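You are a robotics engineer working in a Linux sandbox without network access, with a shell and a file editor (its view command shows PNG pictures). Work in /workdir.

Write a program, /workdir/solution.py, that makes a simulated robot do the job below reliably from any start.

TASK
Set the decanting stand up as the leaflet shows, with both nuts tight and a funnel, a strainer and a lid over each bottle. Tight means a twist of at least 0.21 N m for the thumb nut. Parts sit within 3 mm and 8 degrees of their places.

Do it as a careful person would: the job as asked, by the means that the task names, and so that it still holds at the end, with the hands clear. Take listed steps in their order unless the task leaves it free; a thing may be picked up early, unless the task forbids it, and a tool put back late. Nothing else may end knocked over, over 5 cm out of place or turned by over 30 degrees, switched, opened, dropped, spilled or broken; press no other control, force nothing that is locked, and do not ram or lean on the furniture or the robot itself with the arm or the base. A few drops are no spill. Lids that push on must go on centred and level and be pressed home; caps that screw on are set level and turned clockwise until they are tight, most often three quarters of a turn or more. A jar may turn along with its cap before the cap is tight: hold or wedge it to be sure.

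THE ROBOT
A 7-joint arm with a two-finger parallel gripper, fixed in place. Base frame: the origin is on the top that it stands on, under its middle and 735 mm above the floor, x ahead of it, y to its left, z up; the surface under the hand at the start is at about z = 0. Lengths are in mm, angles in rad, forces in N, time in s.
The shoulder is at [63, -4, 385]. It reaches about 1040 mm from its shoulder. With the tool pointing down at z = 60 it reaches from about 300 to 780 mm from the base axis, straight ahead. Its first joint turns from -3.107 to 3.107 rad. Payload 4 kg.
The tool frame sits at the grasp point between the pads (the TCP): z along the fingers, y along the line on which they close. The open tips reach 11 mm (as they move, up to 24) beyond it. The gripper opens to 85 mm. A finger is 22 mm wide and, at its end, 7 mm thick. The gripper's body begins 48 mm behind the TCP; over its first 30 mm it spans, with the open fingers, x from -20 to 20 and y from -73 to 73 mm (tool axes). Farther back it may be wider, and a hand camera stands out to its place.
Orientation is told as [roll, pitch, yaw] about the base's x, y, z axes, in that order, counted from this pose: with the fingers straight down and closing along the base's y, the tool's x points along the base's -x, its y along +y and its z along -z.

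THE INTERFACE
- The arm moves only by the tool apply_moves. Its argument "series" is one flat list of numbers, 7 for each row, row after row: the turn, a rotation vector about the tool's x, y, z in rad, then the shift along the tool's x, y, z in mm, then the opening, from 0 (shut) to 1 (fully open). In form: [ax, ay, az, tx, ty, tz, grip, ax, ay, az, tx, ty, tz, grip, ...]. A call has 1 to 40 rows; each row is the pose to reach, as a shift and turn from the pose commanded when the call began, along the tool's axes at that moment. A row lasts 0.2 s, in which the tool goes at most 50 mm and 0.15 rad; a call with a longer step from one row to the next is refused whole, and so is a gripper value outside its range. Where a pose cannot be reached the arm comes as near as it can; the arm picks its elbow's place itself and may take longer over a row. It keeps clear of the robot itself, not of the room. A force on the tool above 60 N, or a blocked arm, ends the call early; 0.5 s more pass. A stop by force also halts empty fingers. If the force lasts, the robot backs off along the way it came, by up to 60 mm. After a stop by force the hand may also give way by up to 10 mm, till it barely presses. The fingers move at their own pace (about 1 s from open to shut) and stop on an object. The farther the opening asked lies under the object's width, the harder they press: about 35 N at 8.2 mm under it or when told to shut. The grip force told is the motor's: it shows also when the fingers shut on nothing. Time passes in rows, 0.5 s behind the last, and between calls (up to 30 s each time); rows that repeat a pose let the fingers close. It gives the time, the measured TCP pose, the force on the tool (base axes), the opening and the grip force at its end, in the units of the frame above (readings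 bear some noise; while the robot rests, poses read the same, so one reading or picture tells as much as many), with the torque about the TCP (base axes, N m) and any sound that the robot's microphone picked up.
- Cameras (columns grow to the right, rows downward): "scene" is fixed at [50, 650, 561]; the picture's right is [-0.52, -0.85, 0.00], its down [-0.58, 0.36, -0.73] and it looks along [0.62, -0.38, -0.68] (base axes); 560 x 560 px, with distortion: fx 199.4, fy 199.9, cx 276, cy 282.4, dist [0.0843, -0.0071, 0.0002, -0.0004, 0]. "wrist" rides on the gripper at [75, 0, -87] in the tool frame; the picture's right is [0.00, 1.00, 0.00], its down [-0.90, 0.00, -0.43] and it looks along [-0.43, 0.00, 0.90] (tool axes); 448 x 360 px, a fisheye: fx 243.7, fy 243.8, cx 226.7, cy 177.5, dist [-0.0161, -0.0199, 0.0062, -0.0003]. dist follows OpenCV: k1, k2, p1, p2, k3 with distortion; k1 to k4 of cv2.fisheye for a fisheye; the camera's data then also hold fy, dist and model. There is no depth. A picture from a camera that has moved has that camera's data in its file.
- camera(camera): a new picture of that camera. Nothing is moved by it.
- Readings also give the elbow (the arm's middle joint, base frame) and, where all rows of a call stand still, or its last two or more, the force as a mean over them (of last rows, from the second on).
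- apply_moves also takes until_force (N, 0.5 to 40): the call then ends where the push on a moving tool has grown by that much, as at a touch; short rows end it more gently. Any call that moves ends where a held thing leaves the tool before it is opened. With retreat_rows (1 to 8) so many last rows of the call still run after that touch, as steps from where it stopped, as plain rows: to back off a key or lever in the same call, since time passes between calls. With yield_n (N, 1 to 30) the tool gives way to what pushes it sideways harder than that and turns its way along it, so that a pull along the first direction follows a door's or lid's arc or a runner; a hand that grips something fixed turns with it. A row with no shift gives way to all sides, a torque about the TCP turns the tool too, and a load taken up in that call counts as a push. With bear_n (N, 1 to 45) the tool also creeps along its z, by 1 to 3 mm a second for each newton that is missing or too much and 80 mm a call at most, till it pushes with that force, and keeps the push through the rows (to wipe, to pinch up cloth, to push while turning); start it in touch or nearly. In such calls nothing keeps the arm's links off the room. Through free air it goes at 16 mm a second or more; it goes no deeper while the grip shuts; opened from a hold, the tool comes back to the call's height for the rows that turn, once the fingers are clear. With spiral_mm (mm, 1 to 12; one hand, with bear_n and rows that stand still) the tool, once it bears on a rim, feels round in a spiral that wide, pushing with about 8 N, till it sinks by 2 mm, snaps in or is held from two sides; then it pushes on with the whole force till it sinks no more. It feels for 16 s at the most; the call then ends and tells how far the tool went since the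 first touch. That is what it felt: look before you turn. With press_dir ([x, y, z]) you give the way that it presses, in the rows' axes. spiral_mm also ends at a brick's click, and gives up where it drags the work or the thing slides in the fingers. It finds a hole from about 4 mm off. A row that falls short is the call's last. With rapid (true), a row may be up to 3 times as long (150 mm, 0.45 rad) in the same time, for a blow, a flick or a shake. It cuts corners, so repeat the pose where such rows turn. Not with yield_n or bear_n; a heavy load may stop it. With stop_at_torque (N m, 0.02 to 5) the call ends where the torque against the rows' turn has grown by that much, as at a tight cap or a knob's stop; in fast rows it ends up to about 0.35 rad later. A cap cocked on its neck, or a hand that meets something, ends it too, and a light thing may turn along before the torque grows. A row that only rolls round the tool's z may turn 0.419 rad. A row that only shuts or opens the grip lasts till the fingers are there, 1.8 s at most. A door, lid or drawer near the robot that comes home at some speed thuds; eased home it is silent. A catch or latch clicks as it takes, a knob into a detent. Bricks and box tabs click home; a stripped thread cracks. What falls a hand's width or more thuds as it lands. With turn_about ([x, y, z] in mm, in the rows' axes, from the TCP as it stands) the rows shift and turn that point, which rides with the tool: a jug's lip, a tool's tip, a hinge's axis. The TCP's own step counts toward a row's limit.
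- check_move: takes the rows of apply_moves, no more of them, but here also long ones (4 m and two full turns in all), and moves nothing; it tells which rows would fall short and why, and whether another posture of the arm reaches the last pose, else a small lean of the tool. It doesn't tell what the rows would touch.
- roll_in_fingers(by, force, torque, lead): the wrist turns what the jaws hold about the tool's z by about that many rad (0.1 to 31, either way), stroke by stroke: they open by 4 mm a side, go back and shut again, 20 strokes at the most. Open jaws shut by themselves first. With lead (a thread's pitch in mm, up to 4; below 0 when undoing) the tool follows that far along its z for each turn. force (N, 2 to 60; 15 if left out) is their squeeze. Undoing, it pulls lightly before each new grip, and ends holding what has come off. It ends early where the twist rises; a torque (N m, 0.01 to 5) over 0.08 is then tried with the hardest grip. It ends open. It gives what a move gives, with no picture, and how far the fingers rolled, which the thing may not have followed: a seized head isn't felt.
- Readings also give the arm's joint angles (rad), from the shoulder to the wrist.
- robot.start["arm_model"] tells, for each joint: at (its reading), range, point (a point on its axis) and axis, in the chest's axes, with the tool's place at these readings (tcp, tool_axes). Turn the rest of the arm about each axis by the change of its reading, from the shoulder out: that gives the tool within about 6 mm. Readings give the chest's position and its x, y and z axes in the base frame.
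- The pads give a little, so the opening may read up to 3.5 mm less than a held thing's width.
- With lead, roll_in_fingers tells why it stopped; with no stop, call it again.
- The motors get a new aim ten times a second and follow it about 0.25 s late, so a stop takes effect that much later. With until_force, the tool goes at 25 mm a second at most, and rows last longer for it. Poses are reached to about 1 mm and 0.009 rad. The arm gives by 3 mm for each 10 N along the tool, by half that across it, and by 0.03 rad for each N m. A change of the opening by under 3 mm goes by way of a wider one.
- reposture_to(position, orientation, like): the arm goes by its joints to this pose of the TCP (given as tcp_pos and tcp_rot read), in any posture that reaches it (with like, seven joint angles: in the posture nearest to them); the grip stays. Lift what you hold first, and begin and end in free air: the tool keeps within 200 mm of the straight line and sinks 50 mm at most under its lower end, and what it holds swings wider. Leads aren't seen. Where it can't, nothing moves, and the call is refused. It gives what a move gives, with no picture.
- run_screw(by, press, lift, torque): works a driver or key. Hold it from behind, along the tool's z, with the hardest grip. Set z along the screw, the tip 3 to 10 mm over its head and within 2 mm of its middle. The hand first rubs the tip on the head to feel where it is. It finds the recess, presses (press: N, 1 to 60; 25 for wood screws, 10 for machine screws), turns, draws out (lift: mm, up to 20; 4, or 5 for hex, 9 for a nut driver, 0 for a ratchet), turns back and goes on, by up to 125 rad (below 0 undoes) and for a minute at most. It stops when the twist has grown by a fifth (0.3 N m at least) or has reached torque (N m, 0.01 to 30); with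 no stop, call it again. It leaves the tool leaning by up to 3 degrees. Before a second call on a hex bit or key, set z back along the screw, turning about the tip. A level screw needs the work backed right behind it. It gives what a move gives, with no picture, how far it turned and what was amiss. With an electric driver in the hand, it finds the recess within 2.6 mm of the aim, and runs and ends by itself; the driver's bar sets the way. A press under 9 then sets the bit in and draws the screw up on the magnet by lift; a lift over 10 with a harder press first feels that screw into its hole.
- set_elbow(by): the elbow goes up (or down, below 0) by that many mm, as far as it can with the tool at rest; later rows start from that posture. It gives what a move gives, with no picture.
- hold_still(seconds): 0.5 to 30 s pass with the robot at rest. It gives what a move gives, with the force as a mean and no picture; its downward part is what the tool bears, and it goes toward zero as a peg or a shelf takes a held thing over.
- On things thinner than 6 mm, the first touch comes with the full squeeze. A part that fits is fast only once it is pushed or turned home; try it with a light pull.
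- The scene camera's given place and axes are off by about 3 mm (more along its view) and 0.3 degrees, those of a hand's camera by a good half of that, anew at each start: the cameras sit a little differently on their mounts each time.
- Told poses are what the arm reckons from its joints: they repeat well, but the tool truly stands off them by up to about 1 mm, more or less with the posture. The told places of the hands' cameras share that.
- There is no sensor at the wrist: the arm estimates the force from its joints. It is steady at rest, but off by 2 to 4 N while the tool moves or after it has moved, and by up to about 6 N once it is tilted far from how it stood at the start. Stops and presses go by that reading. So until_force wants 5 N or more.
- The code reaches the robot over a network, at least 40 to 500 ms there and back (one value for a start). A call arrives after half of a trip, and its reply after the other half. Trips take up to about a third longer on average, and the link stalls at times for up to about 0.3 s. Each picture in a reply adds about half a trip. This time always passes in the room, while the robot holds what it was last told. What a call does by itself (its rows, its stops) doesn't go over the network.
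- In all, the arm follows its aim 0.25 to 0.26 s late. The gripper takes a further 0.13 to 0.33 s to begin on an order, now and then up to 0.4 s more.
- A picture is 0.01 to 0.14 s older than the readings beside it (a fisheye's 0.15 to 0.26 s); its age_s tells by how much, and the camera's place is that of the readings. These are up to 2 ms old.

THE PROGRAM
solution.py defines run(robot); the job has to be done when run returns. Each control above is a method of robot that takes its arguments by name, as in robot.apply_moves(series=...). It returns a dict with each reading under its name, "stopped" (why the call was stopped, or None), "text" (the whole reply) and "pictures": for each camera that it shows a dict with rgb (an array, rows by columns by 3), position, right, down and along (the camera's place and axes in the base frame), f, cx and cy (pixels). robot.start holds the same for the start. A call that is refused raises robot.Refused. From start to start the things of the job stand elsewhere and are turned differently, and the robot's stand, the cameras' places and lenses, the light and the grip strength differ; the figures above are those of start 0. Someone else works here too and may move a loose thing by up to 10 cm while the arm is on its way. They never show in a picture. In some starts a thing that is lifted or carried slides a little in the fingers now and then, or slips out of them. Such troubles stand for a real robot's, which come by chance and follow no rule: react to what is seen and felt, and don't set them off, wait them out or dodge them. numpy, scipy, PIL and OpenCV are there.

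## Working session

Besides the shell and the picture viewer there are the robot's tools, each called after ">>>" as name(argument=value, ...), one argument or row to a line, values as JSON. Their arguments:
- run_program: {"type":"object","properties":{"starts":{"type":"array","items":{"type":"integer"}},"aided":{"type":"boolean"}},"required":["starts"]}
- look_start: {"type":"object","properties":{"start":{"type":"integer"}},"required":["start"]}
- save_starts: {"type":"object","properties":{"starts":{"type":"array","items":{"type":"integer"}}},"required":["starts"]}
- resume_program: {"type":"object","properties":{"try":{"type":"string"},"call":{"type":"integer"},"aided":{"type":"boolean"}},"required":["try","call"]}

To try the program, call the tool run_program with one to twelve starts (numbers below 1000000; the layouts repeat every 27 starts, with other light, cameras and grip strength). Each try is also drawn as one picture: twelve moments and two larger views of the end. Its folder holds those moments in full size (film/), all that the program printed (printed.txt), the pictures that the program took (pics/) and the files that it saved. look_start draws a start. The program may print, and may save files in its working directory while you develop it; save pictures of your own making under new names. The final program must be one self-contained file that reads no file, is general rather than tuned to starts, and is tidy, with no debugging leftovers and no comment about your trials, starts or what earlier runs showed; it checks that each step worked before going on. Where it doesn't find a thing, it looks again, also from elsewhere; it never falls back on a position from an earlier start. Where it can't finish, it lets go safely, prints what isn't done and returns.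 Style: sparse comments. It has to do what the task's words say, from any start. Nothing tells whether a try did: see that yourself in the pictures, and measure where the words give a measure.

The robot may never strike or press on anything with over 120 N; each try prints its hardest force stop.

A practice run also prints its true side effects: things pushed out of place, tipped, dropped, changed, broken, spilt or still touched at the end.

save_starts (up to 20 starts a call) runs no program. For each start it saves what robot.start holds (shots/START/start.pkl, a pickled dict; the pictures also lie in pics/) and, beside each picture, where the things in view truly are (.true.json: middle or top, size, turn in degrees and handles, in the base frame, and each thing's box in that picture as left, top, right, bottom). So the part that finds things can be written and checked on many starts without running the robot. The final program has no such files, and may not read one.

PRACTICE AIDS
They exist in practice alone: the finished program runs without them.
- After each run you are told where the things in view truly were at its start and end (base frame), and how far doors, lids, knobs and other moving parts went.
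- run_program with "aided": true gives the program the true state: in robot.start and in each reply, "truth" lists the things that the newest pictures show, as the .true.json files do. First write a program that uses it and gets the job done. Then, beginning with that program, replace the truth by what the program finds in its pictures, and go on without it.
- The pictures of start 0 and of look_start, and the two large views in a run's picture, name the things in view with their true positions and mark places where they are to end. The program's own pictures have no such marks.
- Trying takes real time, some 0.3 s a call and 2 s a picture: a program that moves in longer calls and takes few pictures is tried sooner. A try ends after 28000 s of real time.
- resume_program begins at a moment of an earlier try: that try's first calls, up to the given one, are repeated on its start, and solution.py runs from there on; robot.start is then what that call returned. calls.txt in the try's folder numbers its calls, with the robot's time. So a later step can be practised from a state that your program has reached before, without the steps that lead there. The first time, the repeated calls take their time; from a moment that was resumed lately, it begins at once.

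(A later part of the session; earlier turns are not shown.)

```bash
cd /workdir && cat src/a_geom.py src/c_view.py src/d_search.py
```

```text
"""Sets up the decanting stand: finds the parts with the hand camera and fits them in the leaflet's order."""
import collections
import copy
import functools
import itertools

import cv2
import numpy as np
from scipy.spatial.transform import Rotation

cv2.setNumThreads(1)
X, Y, Z = np.eye(3)
TAU = 2 * np.pi


# ---------------------------------------------------------------- poses

def turn(vector):
    return Rotation.from_rotvec(vector).as_matrix()


def turn_of(matrix):
    return Rotation.from_matrix(matrix).as_rotvec()


def pose(place=(0, 0, 0), axes=np.eye(3)):
    T = np.zeros(np.broadcast_shapes(np.shape(place)[:-1], np.shape(axes)[:-2]) + (4, 4))
    T[..., :3, :3], T[..., :3, 3], T[..., 3, 3] = axes, place, 1
    return T


def inverse(T):
    return np.linalg.inv(T)


def moved(T, points):
    points = np.asarray(points)
    shift = T[..., None, :3, 3] if points.ndim > 1 else T[..., :3, 3]
    return points @ np.swapaxes(T[..., :3, :3], -1, -2) + shift


def norm(v):
    return np.sqrt(np.sum(np.square(v), -1))


def unit(v):
    return v / (norm(v)[..., None] + 1e-12)


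def wrap(angle):
    return (angle + np.pi) % TAU - np.pi


def heading(angle):
    return np.stack([np.cos(angle), np.sin(angle), 0 * angle], -1)


def tipped(axis):
    """The least turn that takes z to the axis."""
    hinge = np.cross(Z, axis) + 1e-9 * X
    return turn(unit(hinge) * np.arctan2(norm(hinge), axis[..., 2])[..., None])


def blend(start, end, shares):
    """The poses at these shares of the straight way from one pose to another."""
    shift, swing = end[:3, 3] - start[:3, 3], turn_of(end[:3, :3] @ start[:3, :3].T)
    return pose(start[:3, 3] + np.outer(shares, shift), turn(np.outer(shares, swing)) @ start[:3, :3])


def apart(one, other):
    """How far two poses are apart, with turns counted at 100 mm."""
    step = inverse(one) @ other
    return np.hypot(norm(step[:3, 3]), 100 * norm(turn_of(step[:3, :3])))


def yaw_of(T):
    return np.arctan2(T[..., 1, 0], T[..., 0, 0])


def grid(*axes):
    return np.stack(np.meshgrid(*axes, indexing='ij'), -1).reshape(-1, len(axes))


def span(low, high, step):
    return np.linspace(low, high, int(np.ceil(abs(high - low) / step)) + 1)


# ---------------------------------------------------------------- pictures

BINS = 8


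def sample(image, uv):
    uv = np.asarray(uv, np.float32)
    flat = uv.reshape(-1, uv.shape[-2], 2)
    values = cv2.remap(image, flat, None, cv2.INTER_LINEAR, borderMode=cv2.BORDER_REPLICATE)
    return values.reshape(uv.shape[:-1] + image.shape[2:])


def blur(image, sigma):
    return cv2.GaussianBlur(image, (0, 0), sigma)


def camera_pose(picture):
    u, _, vt = np.linalg.svd(np.array([picture[k] for k in ('right', 'down', 'along')]).T)
    return pose(picture['position'], u @ vt)


def tints(image):
    """Red and blue against green, and the brightness, as logarithms."""
    light = np.log(image + 6)
    return light[..., [0, 2, 1]] - light[..., 1:2] * [1, 1, 0]


class Mount:
    """The hand camera's pose on the tool and the tint that it gives the table, shared by all views."""

    def __init__(self, T, overview):
        tint = tints(blur(overview.astype(np.float32), 2))
        self.T, self.grey = T, np.median(tint[tint[..., 2] > np.median(tint[..., 2]) - .3], 0)


class View:
    def __init__(self, picture, tool, mount, opening):
        self.tool, self.mount, self.rgb = tool, mount, picture['rgb']
        self.focus = np.array([picture['f'], picture['fy']], np.float32)
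        self.middle = np.array([picture['cx'], picture['cy']], np.float32)
        self.dist = [float(k) for k in picture['dist']]
        self.size = np.array(self.rgb.shape[1::-1])
        self.smooth = blur(self.rgb.astype(np.float32), .7)
        self.free = self.clear_of_hand(opening)
        self.grain = 2.5 * float(np.median(self.slopes()[0][self.free]))
        self.colours = self.sort_colours()

    @property
    def camera(self):
        return self.tool @ self.mount.T

    @property
    def eye(self):
        return self.camera[:3, 3]

    def pixels(self, local):
        r = np.hypot(local[..., 0], local[..., 1]) + 1e-6
        angle = np.minimum(np.arctan2(r, local[..., 2]), 1.5)
        a, k = angle * angle, self.dist
        scale = angle * (1 + a * (k[0] + a * (k[1] + a * (k[2] + a * k[3])))) / r
        return local[..., :2] * scale[..., None] * self.focus + self.middle

    def project(self, points):
        return self.pixels(moved(inverse(self.camera), points))

    def index(self, uv):
        u, v = (np.clip(uv[..., k] + .5, 0, self.size[k] - 1).astype(np.int32) for k in (0, 1))
        return v, u

    def sees(self, uv):
        return self.free[self.index(uv)]

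    def clear_of_hand(self, opening):
        dark = (self.smooth.max(2) < 14).astype(np.uint8)
        rows, columns = np.indices(dark.shape)
        mask = dark & (np.hypot(columns - self.middle[0], rows - self.middle[1]) > .5 * self.size[0])
        mask[[0, -1]], mask[:, [0, -1]] = 1, 1
        mask = cv2.dilate(mask, np.ones((5, 5)))
        for low, high in hand_boxes(opening)[:8]:
            corners = self.pixels(moved(inverse(self.mount.T), box_skin(low - .5, high + .5, 15)))
            cv2.fillConvexPoly(mask, cv2.convexHull(corners.round().astype(np.int32)), 1)
        return cv2.dilate(mask, np.ones((5, 5))) == 0

    def slopes(self):
        """Strength and direction of the colour gradient."""
        gx, gy = (cv2.Sobel(self.smooth, -1, *order, scale=1 / 8) for order in ((1, 0), (0, 1)))
        xx, xy, yy = (gx * gx).sum(2), (gx * gy).sum(2), (gy * gy).sum(2)
        return np.sqrt((xx + yy + np.hypot(xx - yy, 2 * xy)) / 2), np.arctan2(2 * xy, xx - yy) / 2

    def edge_maps(self):
        """The sharp edges, and for each direction how near such an edge each pixel is (both in percent)."""
        strength, angle = self.slopes()
        uv = np.dstack(np.indices(angle.shape)[::-1]).astype(np.float32)
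        beside = {k: sample(strength, uv + k * np.dstack([np.cos(angle), np.sin(angle)])) for k in (-3, -1, 1, 3)}
        crest = self.free & (strength >= beside[1]) & (strength >= beside[-1])
        sharp = np.maximum(strength - .35 * (beside[3] + beside[-3]), 0) ** 4
        edge = 100 * crest.astype(np.float32) * sharp / (sharp + (.75 * self.grain) ** 4)
        maps = [np.minimum(4 * blur(edge * np.exp(3 * np.cos(2 * angle - k * TAU / BINS) - 3), 1.5), 100) for k in range(BINS)]
        return edge.astype(np.uint8), (maps - blur(np.mean(maps, 0), 4)).astype(np.int8)

    def sort_colours(self):
        tint = tints(self.smooth) - self.mount.grey
        table = self.free & (norm(tint[..., :2]) < .17) & (tint[..., 2] > -.75)
        red, blue, bright = np.moveaxis(tint - (np.median(tint[table], 0) if table.any() else 0), 2, 0)
        glare = (self.smooth[..., :2].min(2) > 195) & (self.smooth.max(2) > 245)
        hue, vivid = np.degrees(np.arctan2(blue, red)), np.hypot(red, blue)
        tests = {'red': (abs(hue + 15) < 20) & (vivid > .25), 'teal': (abs(hue) > 160) & (vivid > .17),
                 'blue': (abs(hue - 135) < 22) & (vivid > .27),
                 'brass': (abs(hue + 80) < 14) & (vivid > .45) | glare & (abs(hue + 70) < 35) & (vivid > .1),
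                 'wood': (abs(hue + 40) < 40) & (vivid > .17), 'black': (bright < -.5) & (vivid < .3),
                 'grey': (vivid < .17) | glare}
        return {name: (test & self.free).astype(np.uint8) for name, test in tests.items()}

    def edges_across(self, uv, normal, reach):
        """Offsets and strengths of the edges on each point's normal."""
        steps = np.arange(-reach - 1, reach + 1.1, .5)
        line = uv[:, None] + steps[:, None] * normal[:, None]
        along = normal[:, None, ::-1] * [1, -1]
        profile = sum(sample(self.smooth, line + k * along) for k in (-1, 0, 1)) / 3
        slope = norm(profile[:, 2:] - profile[:, :-2])
        left, mid, right = slope[:, :-2], slope[:, 1:-1], slope[:, 2:]
        peak = (mid > left) & (mid >= right) & self.sees(line[:, 2:-2])
        offset = steps[2:-2] + .25 * np.where(peak, (right - left) / np.maximum(2 * mid - left - right, 1e-6), 0)
        strength = mid ** 4 / (mid ** 4 + (.8 * self.grain) ** 4)
        return offset, peak * strength * np.sqrt(mid / (mid.max(1, keepdims=True) + 1e-6))


def visible_edges(thing, view, others):
    """Points, pixels, image normals and weights of the thing's edges that the view shows."""
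    T = thing.seen_at(view)
    points, tangents, weights = thing.shape.outline(moved(inverse(T), view.eye))
    points, tangents = moved(T, points), tangents @ T[:3, :3].T
    uv = view.project(points)
    along = view.project(points + .5 * tangents) - uv
    seen = view.sees(uv)
    rays = unit(points - view.eye)
    for other in others:
        if other is not thing:
            T = other.seen_at(view)
            near = seen & (norm(np.cross(moved(T, other.shape.centre) - view.eye, rays)) < other.shape.radius)
            if near.any():
                back = inverse(T)
                seen[near] = ~other.shape.hides(moved(back, points[near]), moved(back, view.eye))
    weights = weights * np.minimum(norm(along) * 2.5, 1)
    return points[seen], uv[seen], unit(along[seen, ::-1] * [1, -1]), weights[seen]


def in_view(thing, view):
    centre = moved(thing.seen_at(view), thing.shape.centre)
    margin = thing.shape.radius / norm(centre - view.eye) * view.focus
    return (abs(view.project(centre) - view.middle) < view.size / 2 + margin).all()


def fit(groups, views, others=(), reaches=(6, 3, 2), mount_spread=None):
    """Moves groups of things till their edges lie on those in the views.

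    A group is (things, spread): how far it may shift (x, y, z) and turn (x, y, z) from where it is."""
    spreads = [spread for _, spread in groups] + ([mount_spread] if mount_spread else [])
    prior = 1 / np.concatenate(spreads) ** 2
    total = np.zeros(len(prior))
    for reach in reaches:
        blocks = []
        for view, (k, (things, _)) in itertools.product(views, enumerate(groups)):
            for thing in things:
                points, uv, normal, weights = visible_edges(thing, view, others) if in_view(thing, view) else [()] * 4
                if len(points) < 4:
                    continue
                pull = np.stack([np.sum((view.project(points + .1 * e) - uv) * normal, 1) for e in (X, Y, Z)], 1) * 10
                axes = view.tool[:3, :3] if thing.held else np.eye(3)
                hub = moved(things[0].seen_at(view), things[0].shape.centre)
                rows = np.zeros((len(points), len(prior)))
                rows[:, 6 * k:6 * k + 6] = np.hstack([pull @ axes, np.cross(points - hub, pull) @ axes])
                if mount_spread:
                    axes, hub = view.tool[:3, :3], view.tool[:3, 3]
                    rows[:, -6:] = -np.hstack([pull @ axes, np.cross(points - hub, pull) @ axes])
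                blocks.append((rows, weights, *view.edges_across(uv, normal, reach)))
        if not blocks:
            return
        rows, weights, offsets, strengths = (np.concatenate(column) for column in zip(*blocks))
        step = np.zeros(len(prior))
        for sigma in np.geomspace(reach / 2, max(reach / 5, .6), 6):
            shares = strengths * np.exp(-.5 * ((offsets - (rows @ step)[:, None]) / sigma) ** 2)
            shares *= (weights / (shares.sum(1) + .15))[:, None] / (2 + sigma ** 2)
            step = np.linalg.solve(rows.T @ (rows * shares.sum(1)[:, None]) + np.diag(prior),
                                   rows.T @ np.sum(shares * offsets, 1) - prior * total)
        total += step
        for (things, _), change in zip(groups, step.reshape(-1, 6)):
            hub = things[0].centre
            for thing in things:
                thing.T = pose(hub + change[:3], turn(change[3:])) @ pose(-hub) @ thing.T
        if mount_spread:
            views[0].mount.T = pose(step[-6:-3], turn(step[-3:])) @ views[0].mount.T


# ---------------------------------------------------------------- finding things

class Clues:
    """The edges and colours of a view that the known things do not explain."""

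    def __init__(self, view, known):
        self.view = view
        covered, traced = np.zeros((2, *view.free.shape), np.uint8)
        for thing in (thing for thing in known if in_view(thing, view)):
            T = thing.seen_at(view)
            for solid in thing.shape.solids:
                if solid is SLAB:
                    points, tangents, _ = solid.outline(moved(inverse(T), view.eye))
                    points = np.vstack([points + k * tangents for k in range(-3, 3)])
                    traced[view.index(view.project(moved(T, points)))] = 1
                else:
                    covered[view.index(view.project(moved(T, solid.skin)))] = 1
        covered = cv2.morphologyEx(covered, cv2.MORPH_CLOSE, np.ones((9, 9)))
        self.open = view.free & (cv2.dilate(covered | traced, np.ones((5, 5))) == 0)
        edge, maps = view.edge_maps
        self.busy = np.minimum(blur(edge * self.open.astype(np.float32), 6) * .09, 1)
        self.maps = np.where(self.open, maps, np.int8(12))
        self.tints = {}

    def tint(self, colour):
        if colour not in self.tints:
            self.tints[colour] = (255 * blur((self.view.colours[colour] & self.open).astype(np.float32), 2)).astype(np.uint8)
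        return self.tints[colour]


def likely_spots(shape, clues, places, allowed, effort=1):
    """The places (rows by columns of points, 5 mm apart) where the views hint most at the shape."""
    hints, plain = [], shape.colour in ('grey', 'black')
    for height in {LEAFLET: (41,), SLEEVE: (10, 60), FUNNEL: (20, 55), BOTTLE: (16, 55)}.get(shape, (16,)):
        total, weight = 0, 2e-6
        for clue in clues:
            at = clue.view.index(clue.view.project(places + height * Z))
            share = clue.open[at] / norm(places - clue.view.eye) ** 2
            hint = clue.tint(shape.colour)[at] / 255
            total += share * (clue.busy[at] * hint if plain else hint)
            weight += share
        hints.append(total / weight * allowed)
    hint = blur(np.max(hints, 0), 1 if shape.round else 5 if shape is LEAFLET else shape.radius / 15) * allowed
    spots, least = [], (.07 if shape.round or plain else .02) / effort
    while len(spots) < effort * (12 if shape is BASE else 30 if plain else 6) and hint.max() > least:
        spots.append(places.reshape(-1, 3)[hint.argmax()])
        hint[norm(places - spots[-1]) < (21 if shape.round else 50 if shape is BASE else 70)] = 0
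    return spots


def stances(shape, facing, leaning=False):
    """The ways the shape may rest; the boards face about the way the leaflet does."""
    if shape is LEAFLET:
        return turn(np.outer(np.arange(-2, 1, .025), Z)) @ turn(X * LEAFLET_SLOPE)
    if not shape.round:
        half = .7 if shape.colour == 'wood' else np.pi / 2
        flat = turn(np.outer(facing + np.arange(-half, half, .07), Z))
        leans = [sign * lean for lean in (.3 * X, .65 * X, np.pi / 2 * X, .2 * Y, .5 * Y) for sign in (-1, 1)]
        return np.concatenate([flat] + [flat[::2] @ turn(lean) for lean in leans * (leaning and shape in (NEST, BAR))])
    tilts = {BOTTLE: (72, 90), FUNNEL: (60, 76, 180), SLEEVE: (90,), STRAINER: (20, 90, 180),
             NUT: (20, 42, 90, 180), LID: (18, 35, 140, 180)}[shape]
    axes = [Z]
    for tilt in np.radians(tilts + (25, 40, 55, 70) * (leaning and shape in (BOTTLE, SLEEVE))):
        ways = heading(span(0, TAU, 8 / (shape.radius * np.sin(tilt) + .01))[1:])
        axes.extend(ways * np.sin(tilt) + Z * np.cos(tilt))
    return tipped(np.array(axes))


def best_clues(clues, point, radius, count):
    ring = point + heading(np.arange(8) * TAU / 8) * radius
    merit = [clue.view.sees(clue.view.project(ring)).mean() ** 2 * (1 + 3 * clue.open[clue.view.index(
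        clue.view.project(ring))].mean()) / (norm(point - clue.view.eye) + 100) for clue in clues]
    return [clues[k] for k in np.argsort(merit)[::-1][:count] if merit[k] > .25 * max(merit)]


def side_weights(uv, normal, weights):
    """Weights that sum a score over an outline, and two that tell how one-sided it is."""
    out = normal * np.sign(np.sum(normal * (uv - uv.mean(-2, keepdims=True)), -1, keepdims=True))
    out = out - (weights[..., None, :] @ out) / (weights.sum(-1)[..., None, None] + 1e-9)
    return np.stack([weights, weights * out[..., 0], weights * out[..., 1]], -2)


def match(shape, clues, spot, floor, axes, reach, step):
    """For each stance, the best pose near the spot and its score."""
    rise = floor - (axes[:, 2] @ (shape.skin[::5] - shape.centre).T).min(1) + (RIB_TOP - BOARD_TOP) * (shape is BAR and 4 < floor < 9)
    poses = pose(np.c_[np.tile(spot, (len(axes), 1)), rise] - axes @ shape.centre, axes)
    shifts = grid(*[span(-reach, reach, step)] * 2).astype(np.float32)
    scores = np.zeros((len(axes), len(shifts)))
    for clue in clues:
        view = clue.view
        sketches = [shape.sketch(eye) for eye in moved(inverse(poses), view.eye)]
        points, tangents, weights = (np.array(column) for column in zip(*sketches))
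        points = moved(poses, points)
        uv = view.project(points)
        along = view.project(points + tangents @ np.swapaxes(axes, 1, 2)) - uv
        bins = np.round(np.arctan2(-along[..., 0], along[..., 1]) / np.pi * BINS).astype(int) % BINS
        rates = np.stack([view.project(points + e) - uv for e in (X, Y)], -2).astype(np.float32)
        v, u = view.index(uv.astype(np.float32)[:, :, None] + shifts @ rates)
        tally = side_weights(uv, unit(along[..., ::-1] * [1, -1]), weights).astype(np.float32) @ clue.maps[bins[..., None], v, u]
        scores += (tally[:, 0] - .6 * np.hypot(tally[:, 1], tally[:, 2])) / weights.sum(1)[:, None]
    poses[:, :2, 3] += shifts[scores.argmax(1)]
    return poses, scores.max(1) / len(clues) / 100


def support(thing, views, others):
    """The share of the thing's outline that the views bear out, and the number of points tried."""
    found = tried = 0
    for view in (view for view in views if in_view(thing, view)):
        _, uv, normal, weights = visible_edges(thing, view, others)
        if len(uv):
            offsets, strengths = view.edges_across(uv, normal, 2)
            tally = side_weights(uv, normal, weights) @ (strengths * np.exp(-.5 * offsets ** 2)).max(1)
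            found += tally[0] - .6 * norm(tally[1:])
            tried += weights.sum()
    return found / (tried + 10), tried


def right_way_up(nut, views, known):
    """The pose of a nut that lies flat. Where it is upside down, the side of its hub shows as a dark crescent."""
    upright, dips = Thing(NUT, pose(nut.centre - 7 * Z, tipped(nut.axis * np.sign(nut.axis[2])))), []
    fit([([upright], play(3, 4, .003))], views, known, (5, 3, 2))
    top = moved(upright.T, 14 * Z)
    for view in views:
        ways = heading(np.arctan2(*(view.eye - top)[1::-1]) + np.linspace(-.7, .7, 15))
        arcs = sample(view.smooth, view.project(top + span(5.5, 13, .5)[:, None, None] * ways))
        light = np.median(np.log(arcs[..., :2].sum(-1) + 10), 1)
        dips.append(max(min(light[:k].max(), light[k + 1:].max()) - light[k] for k in range(1, len(light) - 1)))
    return upright.T @ pose(18.5 * Z, turn(np.pi * Y)) if np.mean(dips) > .025 else upright.T


def turned_over(thing):
    centre = thing.shape.centre
    return Thing(thing.shape, thing.T @ pose(centre, turn(np.pi * X)) @ pose(-centre))


def mouth_fits(strainer, views):
    """Whether a strainer is open at the end where it is taken to be: a mouth shows a bright rim round a dark inside."""
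    radii, vote = span(12, 19, .5), .02
    for view, side in itertools.product(views, (-1, 1)):
        end = STRAINER.centre * (1 + side)
        facing = side * unit(view.eye - moved(strainer.T, end)) @ strainer.axis
        uv = view.project(moved(strainer.T, end + radii[:, None, None] * heading(span(0, TAU, .2))))
        seen = view.sees(uv).all(0)
        if facing > .12 and seen.sum() > 8:
            light = np.log(sample(view.smooth, uv[:, seen]).sum(-1) + 18)
            vote += side * facing * (np.median(light[radii > 16.4].max(0) - light[radii < 15.1].min(0)) - .18)
    return vote > 0


def colour_share(thing, views):
    shares = []
    for view in views:
        uv = view.project(moved(thing.seen_at(view), thing.shape.skin[::5]))
        shares.extend(view.colours[thing.shape.colour][view.index(uv)][view.sees(uv)])
    return np.sum(shares) / (len(shares) + 1)


def play(shift, rise, lean, twist=.1):
    """A spread for fit."""
    return shift, shift, rise, lean, lean, twist


def floor_under(points, known, margin=0):
    """The height of the table or board under each point."""
    on = [(abs(moved(inverse(board.T), points)[..., :2]) < SLAB.high[:2] + margin).all(-1)
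          for board in known if board.shape.colour == 'wood']
    return BOARD_TOP * np.any(on, 0) + 0 * points[..., 2]


def set_down(thing, known):
    """Takes the error out of a thing's height by resting it on what bears it. Returns whether it stands level."""
    if thing.shape is LEAFLET:
        return False
    floor = 0 if thing.shape.colour == 'wood' else floor_under(thing.centre, known)
    floor = RIB_TOP if thing.shape is BAR and floor else floor
    up = np.sign(thing.axis[2])
    height = floor + (1 - up) * thing.shape.centre[2]
    if up * thing.axis[2] > np.cos(.03) and abs(thing.T[2, 3] - height) < 5:
        thing.T = pose([*thing.centre[:2], height], tipped(up * thing.axis).T @ thing.T[:3, :3])
        return True
    points = moved(thing.T, thing.shape.skin[::3])
    least, most = ((points[:, 2] - floor_under(points, known, margin)).min() for margin in (2, -2))
    thing.T = pose(-Z * (most if most < 0 else least if 0 < least < 5 else 0)) @ thing.T
    return False


def propped(thing, known):
    """False for a long part that leans with nothing to lean on."""
    if thing.shape not in (BOTTLE, SLEEVE, NEST, BAR) or not .15 < abs(thing.axis[2]) < .98:
        return True
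    skin = moved(thing.T, thing.shape.skin[::9])
    props = np.vstack([moved(other.T, other.shape.skin[::3]) for other in known if not other.held])
    props = props[norm(props - thing.centre) < thing.shape.radius + 8]
    return (norm(skin[skin[:, 2] > skin[:, 2].min() + 5, None] - props) < 8).any()


def polish(thing, views, known):
    """Fits a guess to the views and tells how well they bear it out: (rank, share, thing)."""
    shape = thing.shape
    for shift, rise, lean, reaches in ((4, 1.2, .15, (5, 3)), (2, .4, .04, (3, 2))):
        level = set_down(thing, known)
        lean = .02 if shape is LEAFLET else 1e-4 if shape.colour == 'wood' else .003 if level else lean
        fit([([thing], play(shift, rise, lean, shift / 30))], views, known, reaches)
    share, tried = support(thing, views, known)
    share *= 1 if shape is LEAFLET else min(1, colour_share(thing, views) / .3) * (1 if propped(thing, known) else .7)
    for sheet in (other for other in known if other.shape is LEAFLET):
        x, y, z = moved(inverse(sheet.T) @ thing.T, shape.skin[::9]).T
        share *= np.mean((abs(x) < 210) & (y > 0) & (z < -5)) < .08
    return (share - .25 + .05 * (level and thing.axis[2] > 0)) * tried ** .7, share, thing


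def best_fit(shape, poses, views, known):
    """The best of the guesses, polished. A nest looks much the same upside down, so it is tried both ways."""
    fits = sorted((polish(Thing(shape, T), views, known) for T in poses), key=lambda f: f[0])
    for _ in range(2 * (shape is NEST)):
        fits.append(polish(turned_over(fits[-1][2]), views, known))
    return max(fits, key=lambda f: f[0])


def search(shape, axes, clues, spots, known, most=5):
    """The best fit of the shape at each promising spot, as (rank, share, thing)."""
    rough = []
    reach, step = (15, 3) if shape.round else (35, 5)
    for spot in spots:
        chosen = best_clues(clues, spot + 25 * Z, min(shape.radius, 100), 4)
        if chosen:
            floor = max(spot[2], floor_under(spot + 12 * heading(span(0, TAU, .8)), known).mean())
            poses, scores = match(shape, chosen, spot[:2], floor, axes, reach, step)
            order = [k for k in np.argsort(-scores)[:3] if scores[k] > .85 * scores.max()]
            if shape.round and 0 not in order and scores[0] > .6 * scores.max():
                order.append(0)
            rough.append((scores.max(), poses[order], [clue.view for clue in chosen]))
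    rough.sort(key=lambda r: -r[0])
    return [best_fit(shape, poses, views, known) for score, poses, views in rough[:most] if score > .09]
```

```bash
cd /workdir && cat src/e_scene.py src/f_room.py src/g_arm.py
```

```text
# ---------------------------------------------------------------- what is where

def overlap(one, other):
    """Whether two things would fill much of the same room."""
    one, other = sorted((one, other), key=lambda thing: thing.shape.radius)
    points = moved(inverse(other.T) @ one.T, one.shape.skin[::9])
    inside = [((points > solid.skin.min(0)) & (points < solid.skin.max(0))).all(1) for solid in other.shape.solids]
    return np.any(inside, 0).mean() > .2


class Scene:
    def __init__(self):
        self.things = [Thing(PEDESTAL, pose())]
        self.bench = None
        self.lost, self.confirmed, self.ruled_out, self.doubts = [], [], [], []

    def all(self, *shapes):
        return [thing for thing in self.things if thing.shape in shapes]

    def loose(self, *shapes):
        return [thing for thing in self.all(*shapes) if thing.home is None and not thing.held]

    def stand(self):
        return self.all(BASE) + [thing for thing in self.things if thing.home is not None]

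    def missing(self):
        wanted = [TUBE_BOARD, PEG_BOARD, BASE, *STEPS]
        for thing in self.things:
            if thing.shape in wanted:
                wanted.remove(thing.shape)
        return wanted

    def lose(self, thing, place=None):
        self.things.remove(thing)
        self.lost.append((thing, (thing.centre if place is None else place) * [1, 1, 0]))
        self.ruled_out += [thing] * (not thing.held)

    def on_bench(self, places):
        x, y, _ = np.moveaxis(moved(inverse(self.bench), places), -1, 0)
        behind_leaflet = (abs(x) < 210) & (y > 0)
        under_robot = (places[..., 0] < 115) & (abs(places[..., 1]) < 210)
        return (x > -560) & (x < 610) & (y > -540) & (y < 195) & ~behind_leaflet & ~under_robot

    def find_leaflet(self, views):
        """Sets the bench frame: on the table under the leaflet's lower edge, y toward the wall."""
        clues = [Clues(view, self.things) for view in views]
        places = grid(np.arange(-400, 1000., 5), np.arange(-600, 900., 5), [0]).reshape(280, 300, 3)
        spots = likely_spots(LEAFLET, clues, places, norm(places) > 300)
        found = search(LEAFLET, stances(LEAFLET, 0), clues, spots, [])
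        _, share, sheet = max(found, key=lambda f: f[1], default=(0, 0, None))
        if share > .4:
            self.things.append(sheet)
            self.bench = pose(sheet.T[:3, 3] * [1, 1, 0], turn(Z * yaw_of(sheet.T)))
        return self.bench is not None

    def candidates(self, views, shapes, around=None, reach=0, upright=False, perched=False, effort=1):
        """Fits of the shapes on the table and the boards or, if perched, on top of other things."""
        low, high = ((-700, -800), (1100, 900)) if around is None else (around[:2] - reach, around[:2] + reach)
        axes = [np.arange(a, b, 5.) for a, b in zip(low, high)]
        places = grid(*axes, [0]).reshape(*map(len, axes), 3)
        allowed = self.on_bench(places)
        if perched and shapes:
            heights = Heights(self)
            places[..., 2] = heights.levels[1][heights.index(places)]
            allowed &= places[..., 2] > BOARD_TOP + 3
        if not (shapes and allowed.any()):
            return []
        box = np.ix_(*(np.arange(used.min(), used.max() + 1) for used in np.nonzero(allowed)))
        clues, found = [Clues(view, self.things) for view in views], []
        for shape in shapes:
            if perched:
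                alike = [thing for thing in self.things if thing.shape.round and thing.shape.colour == shape.colour]
                clues = [Clues(view, alike + self.all(LEAFLET)) for view in views]
            spots = likely_spots(shape, clues, places[box], allowed[box], effort)
            axes = stances(shape, yaw_of(self.bench), leaning=effort > 1)[:1 if upright else None]
            found += search(shape, axes, clues, spots, self.things, 4 + effort)
        return found

    def clashes(self, thing):
        return any(overlap(thing, other) for other in self.things if other.shape is not LEAFLET and not other.held
                   and (other.shape.colour == 'wood') == (thing.shape.colour == 'wood'))

    def adopt(self, found, least):
        for _, share, thing in sorted(found, key=lambda f: -f[1]):
            refuted = any(other.shape is thing.shape and norm(other.centre - thing.centre) < 30 for other in self.ruled_out)
            if share > max(least, .56 * refuted) and thing.shape in self.missing() and self.on_bench(thing.centre):
                if not self.clashes(thing):
                    self.things.append(thing)

    def find(self, views, shapes=None, least=.45, **where):
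        """Looks for those of the shapes that are missing, on the whole bench or around a point."""
        shapes = [shape for shape in dict.fromkeys(self.missing()) if shapes is None or shape in shapes]
        self.adopt(self.candidates(views, shapes, **where), least)

    def calibrate(self, views):
        """Measures the camera's place by the open pads, and its aim by the things that stand level at known heights."""
        unmasked = [copy.copy(view) for view in views[-6:]]
        for view in unmasked:
            view.free = np.ones_like(view.free)
        pads = Thing(OPEN_PADS, pose(), held=True)
        fit([([pads], play(1e-3, 1e-3, 1e-6, 1e-6))], unmasked, (), (10, 6, 3, 2), play(2, 2, 3e-4, 3e-4))
        level = [thing for thing in self.all(TUBE_BOARD, BASE, *STEPS) if set_down(thing, self.things)]
        fit([([thing], play(3, .1, .001, .03)) for thing in level], views, self.things, (5, 3, 2), play(.02, .02, .004, .004))

    def survey(self, views):
        self.find(views, (TUBE_BOARD, PEG_BOARD), least=.35)
        self.find(views, (BAR, NEST, LID, NUT), least=.35)
        self.calibrate(views)
        self.find(views, (SLEEVE, FUNNEL, BOTTLE, STRAINER), least=.55, upright=True)
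        self.find(views, (BASE,))
        self.find(views, least=.5)
        self.find(views, least=.42, effort=6)
        self.calibrate(views)

    def trial(self, thing, views, spread, reaches):
        """Fits a copy of a thing. Returns the share of its outline that is borne out, the points tried and the copy."""
        twin, others = copy.copy(thing), [other for other in self.things if other is not thing]
        fit([([twin], spread)], views, others, reaches)
        share, tried = support(twin, views, others)
        return share * min(1, colour_share(twin, views) / .2), tried, twin

    def review(self, views, place):
        """Forgets the loose things near a place that are not where they were, and looks for what is missing."""
        for thing in self.loose(*STEPS):
            if norm((thing.centre - place)[:2]) < 170:
                share, tried, _ = self.trial(thing, views, play(2, 1, .03, .03), (4, 2))
                if share < .25 and tried > 50:
                    self.lose(thing)
        self.find(views, around=place, reach=200)

    def measure(self, part, views):
        """Finds a loose part anew in close views. Returns whether it is still there."""
        self.things.remove(part)
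        clues = [Clues(view, self.things) for view in views]
        axes = stances(part.shape, yaw_of(part.T), leaning=True)
        found = search(part.shape, axes, clues, [part.centre * [1, 1, 0]], self.things)
        found.append(best_fit(part.shape, [part.T], views, self.things))
        if not part.shape.round:
            found.append(polish(Thing(part.shape, found[0][2].T @ pose(axes=turn(.03 * Y))), views, self.things))
        _, share, best = max(found, key=lambda f: f[0])
        if part.shape is NUT and abs(best.axis[2]) > .98:
            _, share, best = polish(Thing(NUT, right_way_up(best, views, self.things)), views, self.things)
        if part.shape is STRAINER:
            guess = best if best.axis @ part.axis > 0 else turned_over(best)
            _, share, best = polish(guess if mouth_fits(guess, views) else turned_over(guess), views, self.things)
        self.things.append(part)
        earlier = [doubt.sure for doubt in self.doubts if doubt.shape is part.shape and norm(doubt.centre - best.centre) < 5]
        if share < min([part.sure] + earlier):
            best.sure = share - .08
            self.doubts += [best] * bool(share > .28)
            self.lose(part)
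            return False
        part.T, part.sure = best.T, min(part.sure, share)
        self.confirmed.append(part)
        return True

    def fall_back(self, shape):
        """Takes the best of the finds that close views did not quite bear out."""
        doubts = [doubt for doubt in self.doubts if doubt.shape is shape and not self.clashes(doubt)]
        if doubts and shape in self.missing():
            self.things.append(max(doubts, key=lambda doubt: doubt.sure))
            self.doubts.remove(self.things[-1])

    def track_stand(self, views, spread=2, doubted=None):
        """Fits the base with all that is on it. Returns how well the views bear that out, but for a doubted part."""
        stand = self.stand()
        fit([(stand, play(spread, .02, 1e-4, spread / 100))], views, self.things, (2 + 2 * spread, 3, 2))
        shares, tried = np.array([support(thing, views, self.things) for thing in stand if thing is not doubted]).T
        return shares @ tried / (tried.sum() + 1)

    def find_stand(self, views):
        """Looks for the stand near where it was. Returns whether it was found."""
        stand = self.stand()
        base, others = stand[0], [thing for thing in self.things if thing not in stand]

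        def move_to(T):
            change = pose([*T[:2, 3], 0], turn(Z * yaw_of(T))) @ inverse(base.T)
            for thing in stand:
                thing.T = change @ thing.T

        clues, spots = [Clues(view, others) for view in views], base.T[:3, 3] + grid((-70, 0, 70), (-70, 0, 70), [0])
        trials = [(0, base.T)]
        for T in [base.T] + [found[2].T for found in search(BASE, stances(BASE, yaw_of(base.T)), clues, spots, others)]:
            move_to(T)
            trials.append((self.track_stand(views, 3), base.T))
        share, T = max(trials, key=lambda trial: trial[0])
        move_to(T if share > .52 else trials[0][1])
        return share > .52

    def at_home(self, part, views):
        """Whether the views show a fitted part at its home, and not much better a little way off. Updates its pose."""
        home = self.stand()[0].T @ part.home
        share, _, near = self.trial(part, views, play(1.5, .3, .005, .01), (3, 2))
        better, _, free = self.trial(part, views, play(3, 3, .05, .03), (6, 3, 2))
        share, found = (better, free) if better > share + .06 else (share, near)
        lifted = (moved(inverse(home) @ found.T, part.shape.skin) - part.shape.skin)[:, 2]
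        beside = norm(moved(inverse(home), found.centre)[:2])
        good = share > part.sure and beside < 4 and abs(lifted).max() < (3.5 if part.shape.round else 2.3)
        good = good and (part.shape is not STRAINER or mouth_fits(found, views))
        part.T = pose([*found.centre[:2], part.home[2, 3]], turn(Z * yaw_of(found.T))) if good else found.T
        return good

# ---------------------------------------------------------------- room for the arm

SHOULDER = np.array([60, 0, 385.])
UPPER_ARM, FOREARM, HAND = 421, 314.5, 309.5
REACH = 726
OUTWARD = np.diag([1., -1, -1])


def bearing_of(point):
    return np.arctan2(point[..., 1] - SHOULDER[1], point[..., 0] - SHOULDER[0])


def posture(T):
    """Elbow, wrist, the wrist's bend and its roll for tool poses, with the elbow up."""
    wrist, along = moved(T, -HAND * Z), T[..., :3, 2]
    way, distance = unit(wrist - SHOULDER), norm(wrist - SHOULDER)[..., None]
    out = (UPPER_ARM ** 2 - FOREARM ** 2 + distance ** 2) / (2 * distance)
    elbow = SHOULDER + way * out + unit(Z - way * way[..., 2:]) * np.sqrt(np.maximum(UPPER_ARM ** 2 - out ** 2, 0))
    forearm, side = unit(wrist - elbow), unit(np.cross(Z, way))
    hinge = np.cross(forearm, along)
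    hinge = hinge * np.sign(np.sum(hinge * side, -1, keepdims=True) + 1e-9) + .1 * side
    roll = np.arctan2(np.sum(hinge * T[..., :3, 0], -1), -np.sum(hinge * T[..., :3, 1], -1))
    return elbow, wrist, np.arccos(np.clip(np.sum(forearm * along, -1), -1, 1)), roll


def strain(T):
    """How awkward tool poses are for the arm; infinite where they are out of reach."""
    _, wrist, bend, roll = posture(T)
    distance, tilt = norm(wrist - SHOULDER), np.arccos(np.clip(-T[..., 2, 2], -1, 1))
    cost = (roll / 3) ** 2 + np.maximum(distance - 700, 0) / 30 + .6 * tilt + 3 * np.maximum(tilt - .8, 0)
    cost = cost + 4 * np.maximum(.3 - bend, 0) + 2 * np.maximum(abs(roll) - 2.3, 0) + 10 * np.maximum(abs(roll) - 2.75, 0)
    cost = cost + np.maximum(270 - distance, 0) / 30 + 2 * (norm(wrist[..., :2] - MAST) < wrist[..., 2] / 3)
    cost = cost + 6 * np.maximum(bearing_of(wrist) - 1.75, 0)
    fits = (distance < REACH) & (norm((wrist - SHOULDER)[..., :2]) > 195) & (distance > 245)
    return np.where(fits & (bend < 1.92) & (abs(roll) < 3) & (tilt < 1.7), cost, np.inf)


@functools.lru_cache(None)
def hand_points(opening, coarse):
    """Points on the hand and wrist, and the height that each must keep."""
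    boxes = hand_boxes(opening)
    parts = [(box_skin(*box, 4 * coarse), 1) for box in boxes[[0, 1, 4, 5]]]
    parts += [(box_skin(*box, 7 * coarse), 4) for box in boxes[[2, 3, 6, 7, 8, 9, 10]]]
    ring = heading(span(0, TAU, .2 * coarse))
    parts += [(ring * (40 if z > -140 else 50) + z * Z, 8) for z in span(-100, -360, 9 * coarse)]
    points = np.vstack([np.c_[points, np.full(len(points), keep)] for points, keep in parts])
    points = np.unique(points.round(2), axis=0).astype(np.float32)
    return points[:, :3], points[:, 3]


class Heights:
    """The height of all that stands on the table, widened by 3, 7 and 14 mm, and by an arm's radius."""
    CORNER, CELL, CELLS = np.array([-600, -900]), 2, (900, 950)

    def __init__(self, scene, without=()):
        top = np.zeros(self.CELLS, np.float32)
        for thing in scene.things:
            if not thing.held and thing not in without:
                points = moved(thing.T, thing.shape.skin)
                np.maximum.at(top, self.index(points), points[:, 2])
        if scene.bench is not None:
            for x, y, height in (((-210, 210), (150, 200), 265), ((-2000, 2000), (215, 2000), 2000),
                                 ((640, 2000), (-2000, 2000), 2000)):
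                corners = moved(scene.bench, grid(x, y, [0])[[0, 1, 3, 2]])
                cv2.fillConvexPoly(top, ((corners[:, :2] - self.CORNER) / self.CELL)[:, ::-1].astype(np.int32), height)
        self.levels = [cv2.dilate(top, cv2.getStructuringElement(cv2.MORPH_ELLIPSE, (n, n))) for n in (3, 7, 15)]
        self.wide = cv2.dilate(np.where(top < 300, top, 0), np.ones((55, 55)))

    def index(self, points):
        return tuple(np.clip((points[..., k] - self.CORNER[k]) / self.CELL, 0, self.CELLS[k] - 1).astype(np.int32)
                     for k in (0, 1))

    def gaps(self, poses, points, keep=0):
        """For each widening and pose, how high the points stay above everything."""
        points = moved(poses.astype(np.float32), points.astype(np.float32))
        at, height = self.index(points), points[..., 2] - keep
        return np.array([(height - level[at]).min(-1) for level in self.levels])

    def hand_gaps(self, poses, opening):
        elbow, wrist, _, _ = posture(poses)
        arm = wrist + np.linspace(0, 1, 6)[:, None, None] * (elbow - wrist)
        return np.minimum(self.gaps(poses, *hand_points(round(opening), 1)),
                          (arm[..., 2] - self.wide[self.index(arm)]).min(0) - 60)

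    def cost(self, poses, openings, extra=0, within=0):
        """How awkward and cramped tool poses are; infinite where they are impossible or not near the best."""
        least, cost = strain(poses) + extra, np.full(len(poses), np.inf)
        order = np.argsort(least)[:np.isfinite(least).sum()]
        order = order[self.gaps(poses[order], *hand_points(round(min(openings)), 7))[0] >= 0]
        for k in range(0, len(order), 8):
            some = order[k:k + 8]
            if least[some[0]] > cost.min() + within:
                break
            cost[some] = least[some] + sum(cramp(self.hand_gaps(poses[some], opening)) for opening in openings)
        return cost


def cramp(gaps):
    return np.where(gaps[0] < 0, np.inf, 1. * (gaps[1] < 0) + .3 * (gaps[2] < 0))


def to_polar(T, roll):
    """Bearing and radius of the wrist, height of the tool, its lean and its roll (the one nearest to roll)."""
    wrist = moved(T, -HAND * Z) - SHOULDER
    bearing = bearing_of(wrist + SHOULDER)
    axes = turn(-Z * bearing) @ T[:3, :3] @ OUTWARD
    lean = tipped(axes[:, 2])
    return np.array([bearing, norm(wrist[:2]), T[2, 3], *turn_of(lean)[:2], roll + wrap(turn_of(lean.T @ axes)[2] - roll)])


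def from_polar(rows):
    bearing, radius, height, _, _, roll = rows.T
    axes = turn(np.outer(bearing, Z)) @ turn(np.c_[rows[:, 3:5], 0 * roll]) @ turn(np.outer(roll, Z)) @ OUTWARD
    rise = height - HAND * axes[:, 2, 2] - SHOULDER[2]
    radius = np.minimum(radius, np.sqrt(np.maximum((REACH + 3) ** 2 - rise ** 2, 1)))
    return pose(SHOULDER + heading(bearing) * radius[:, None] + np.outer(rise, Z) + HAND * axes[:, :, 2], axes)


def sweep(start, end, step, swing, bulge=0):
    """Poses from one set of polar values to another, in steps of about that length and angle at most."""
    def between(count):
        shares = np.linspace(0, 1, count + 1)[:, None]
        rows = start + shares * (end - start)
        rows[:, 1:2] = np.maximum(rows[:, 1:2] + 4 * bulge * shares * (1 - shares), np.minimum(rows[:, 1:2], 280))
        return from_polar(rows)

    poses = between(40)
    lengths = norm(np.diff(poses[:, :3, 3], axis=0))
    angles = norm(turn_of(np.swapaxes(poses[:-1, :3, :3], 1, 2) @ poses[1:, :3, :3]))
    return between(int(40 * max(lengths.max() / step, angles.max() / swing)) + 1)[1:]


# ---------------------------------------------------------------- the arm

class Setback(Exception):
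    """A step did not go as planned and may be tried again."""


class Arm:
    def __init__(self, robot):
        self.robot, self.load = robot, None
        self.read(robot.start)
        self.asked = min(self.opening, 85)
        picture = robot.start['pictures']['wrist']
        self.mount = Mount(inverse(self.tool) @ camera_pose(picture), picture['rgb'])

    def read(self, reply, meant=None):
        """Takes in a reply. Rows count from the commanded pose, which is steadier than the measured one."""
        self.reply, self.opening, self.joints = reply, reply['opening'], reply['joint angles']
        self.tool = pose(reply['tcp_pos'], Rotation.from_euler('xyz', reply['tcp_rot']).as_matrix() @ np.diag([-1, 1, -1]))
        self.commanded = self.tool
        if meant is not None and not reply['stopped'] and self.off(meant) < 2:
            self.commanded = blend(meant, self.tool, np.array([.3]))[0]
        return reply['stopped']

    def rows(self, poses):
        steps = inverse(self.commanded) @ poses
        rows = np.c_[turn_of(steps[:, :3, :3]), steps[:, :3, 3], np.full(len(steps), self.asked / 85)]
        return rows.ravel().tolist()

    def follow(self, poses, **options):
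        """Moves through the poses. Returns why it was stopped, if it was."""
        for k in range(0, len(poses), 32):
            part = np.concatenate([self.line(poses[k], 45, .14), poses[k + 1:k + 32]])
            stopped = self.read(self.robot.apply_moves(series=self.rows(np.concatenate([part, part[-1:]])), **options), part[-1])
            if self.load and self.asked == 0 and self.opening < 6:
                raise Setback(f'the {self.load.shape.name} slipped out of the fingers')
            if stopped or self.off(part[-1]) > 30:
                return stopped or 'fell short'

    def line(self, target, step=40, swing=.13):
        change = inverse(self.commanded) @ target
        count = max(norm(change[:3, 3]) / step, norm(turn_of(change[:3, :3])) / swing, 1)
        return blend(self.commanded, target, span(0, 1, 1 / count)[1:])

    def off(self, target):
        return apart(self.tool, target)

    def go(self, target, step=40, **options):
        return self.follow(self.line(target, step), **options)

    def open_to(self, opening):
        self.asked = min(opening, 85)
        self.read(self.robot.apply_moves(series=[0, 0, 0, 0, 0, 0, self.asked / 85] * 2), self.commanded)

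    def look(self):
        return View(self.robot.camera(camera='wrist')['pictures']['wrist'], self.tool, self.mount, self.opening)

    def clearance(self, poses, heights):
        """How far the hand and its load stay above all near them, and above the table."""
        gaps, lowest = heights.hand_gaps(poses, max(self.opening, self.asked)), poses[:, 2, 3].min() - 24
        if self.load:
            gaps = np.minimum(gaps, heights.gaps(poses @ self.load.T, self.load.shape.skin[::4]))
            lowest = min(lowest, moved(poses @ self.load.T, self.load.shape.skin[::4])[..., 2].min())
        return gaps, lowest

    def route(self, target, heights, step=42, swing=.13):
        """Up, round the shoulder at the least height that clears all, and down to the target; None if a wall is in the way."""
        start, end = to_polar(self.commanded, self.joints[6]), to_polar(target, posture(target)[3])
        far, best = norm((target - self.tool)[:2, 3]) > 160, (np.inf,)
        for level, bulge in itertools.product(np.arange(min(start[2], end[2]), 500, 20), (0, 80, -120)):
            over = [np.r_[ends[:2], max(ends[2], level), ends[3:]] for ends in (start, end)]
            gaps, lowest = self.clearance(sweep(*over, 14, .12, bulge), heights)
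            faults = (gaps < 15).sum(1) @ [20, 3, 1] + 5 * (far and lowest < 120)
            if faults < best[0]:
                best = faults, over, bulge, gaps[0].min()
            if not faults:
                break
        _, over, bulge, gap = best
        if gap < -500 < self.clearance(self.tool[None], heights)[0][0, 0]:
            return None
        legs = [sweep(a, b, step, swing, c) for a, b, c in zip([start, *over], [*over, end], (0, bulge, 0))
                if abs(a - b).max() > 1e-3]
        return np.concatenate([np.concatenate([leg, leg[-1:]]) for leg in legs] + [target[None]])[:-1 if legs else 1]

    def can_reach(self, poses, heights):
        """Whether the arm can get to the first pose and on through the others."""
        self.unwind()
        way = self.route(poses[0], heights, 130, .4)
        try:
            return way is not None and 'fall short' not in self.robot.check_move(series=self.rows(np.vstack([way, poses])))['text']
        except self.robot.Refused:
            return True

    def travel(self, target, heights, exact=True):
        for tries in range(3):
            self.unwind(anyway=tries == 2)
            way = self.route(target, heights)
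            stopped = 'a wall is in the way' if way is None else self.follow(way)
            if not stopped and self.off(target) > 3:
                stopped = self.go(target)
            self.raise_elbow()
            if self.off(target) < 5 or not exact and self.off(target) < 60:
                return
        if exact:
            raise Setback(f'the hand could not get there ({stopped or "fell short"})')

    def reposture(self, target, like):
        """Goes by the joints to a pose in free air. Returns whether there was a way."""
        angles = Rotation.from_matrix(target[:3, :3] @ np.diag([-1, 1, -1])).as_euler('xyz')
        try:
            self.read(self.robot.reposture_to(position=target[:3, 3].tolist(), orientation=angles.tolist(), like=like))
        except self.robot.Refused:
            return False
        return True

    def unwind(self, anyway=False):
        """Takes a twisted arm to an easy posture, high over the table."""
        flipped = abs(self.joints[4]) > 2 and self.tool[2, 2] < -.95
        if anyway or flipped or abs(self.joints[0]) > 2.5 or self.joints[1] > 1.65 or abs(self.joints[2]) > 1.3:
            self.go(pose(Z * max(320 - self.tool[2, 3], 0)) @ self.tool)
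            for bearing in (float(np.clip(bearing_of(self.tool[:3, 3]), -.8, 1.1)), .3):
                easy = pose(SHOULDER + 420 * heading(bearing), turn(Z * bearing) @ OUTWARD)
                if self.reposture(easy, [bearing, .35, 0, 1.55, 0, 1.25, 0]):
                    break

    def swing_over(self, target):
        """Takes the posture that the target needs, high above it. Returns whether it could."""
        self.unwind(anyway=True)
        like = [float(bearing_of(target[:3, 3])), .5, 0, 1.8, 0, 0, float(posture(target)[3])]
        return self.reposture(pose([*target[:2, 3], 300], target[:3, :3]), like)

    def raise_elbow(self):
        sag = posture(self.tool)[0][2] - self.reply['elbow'][2]
        if sag > 30 and to_polar(self.tool, 0)[0] < 1.5:
            self.read(self.robot.set_elbow(by=float(min(sag, 400))))
```

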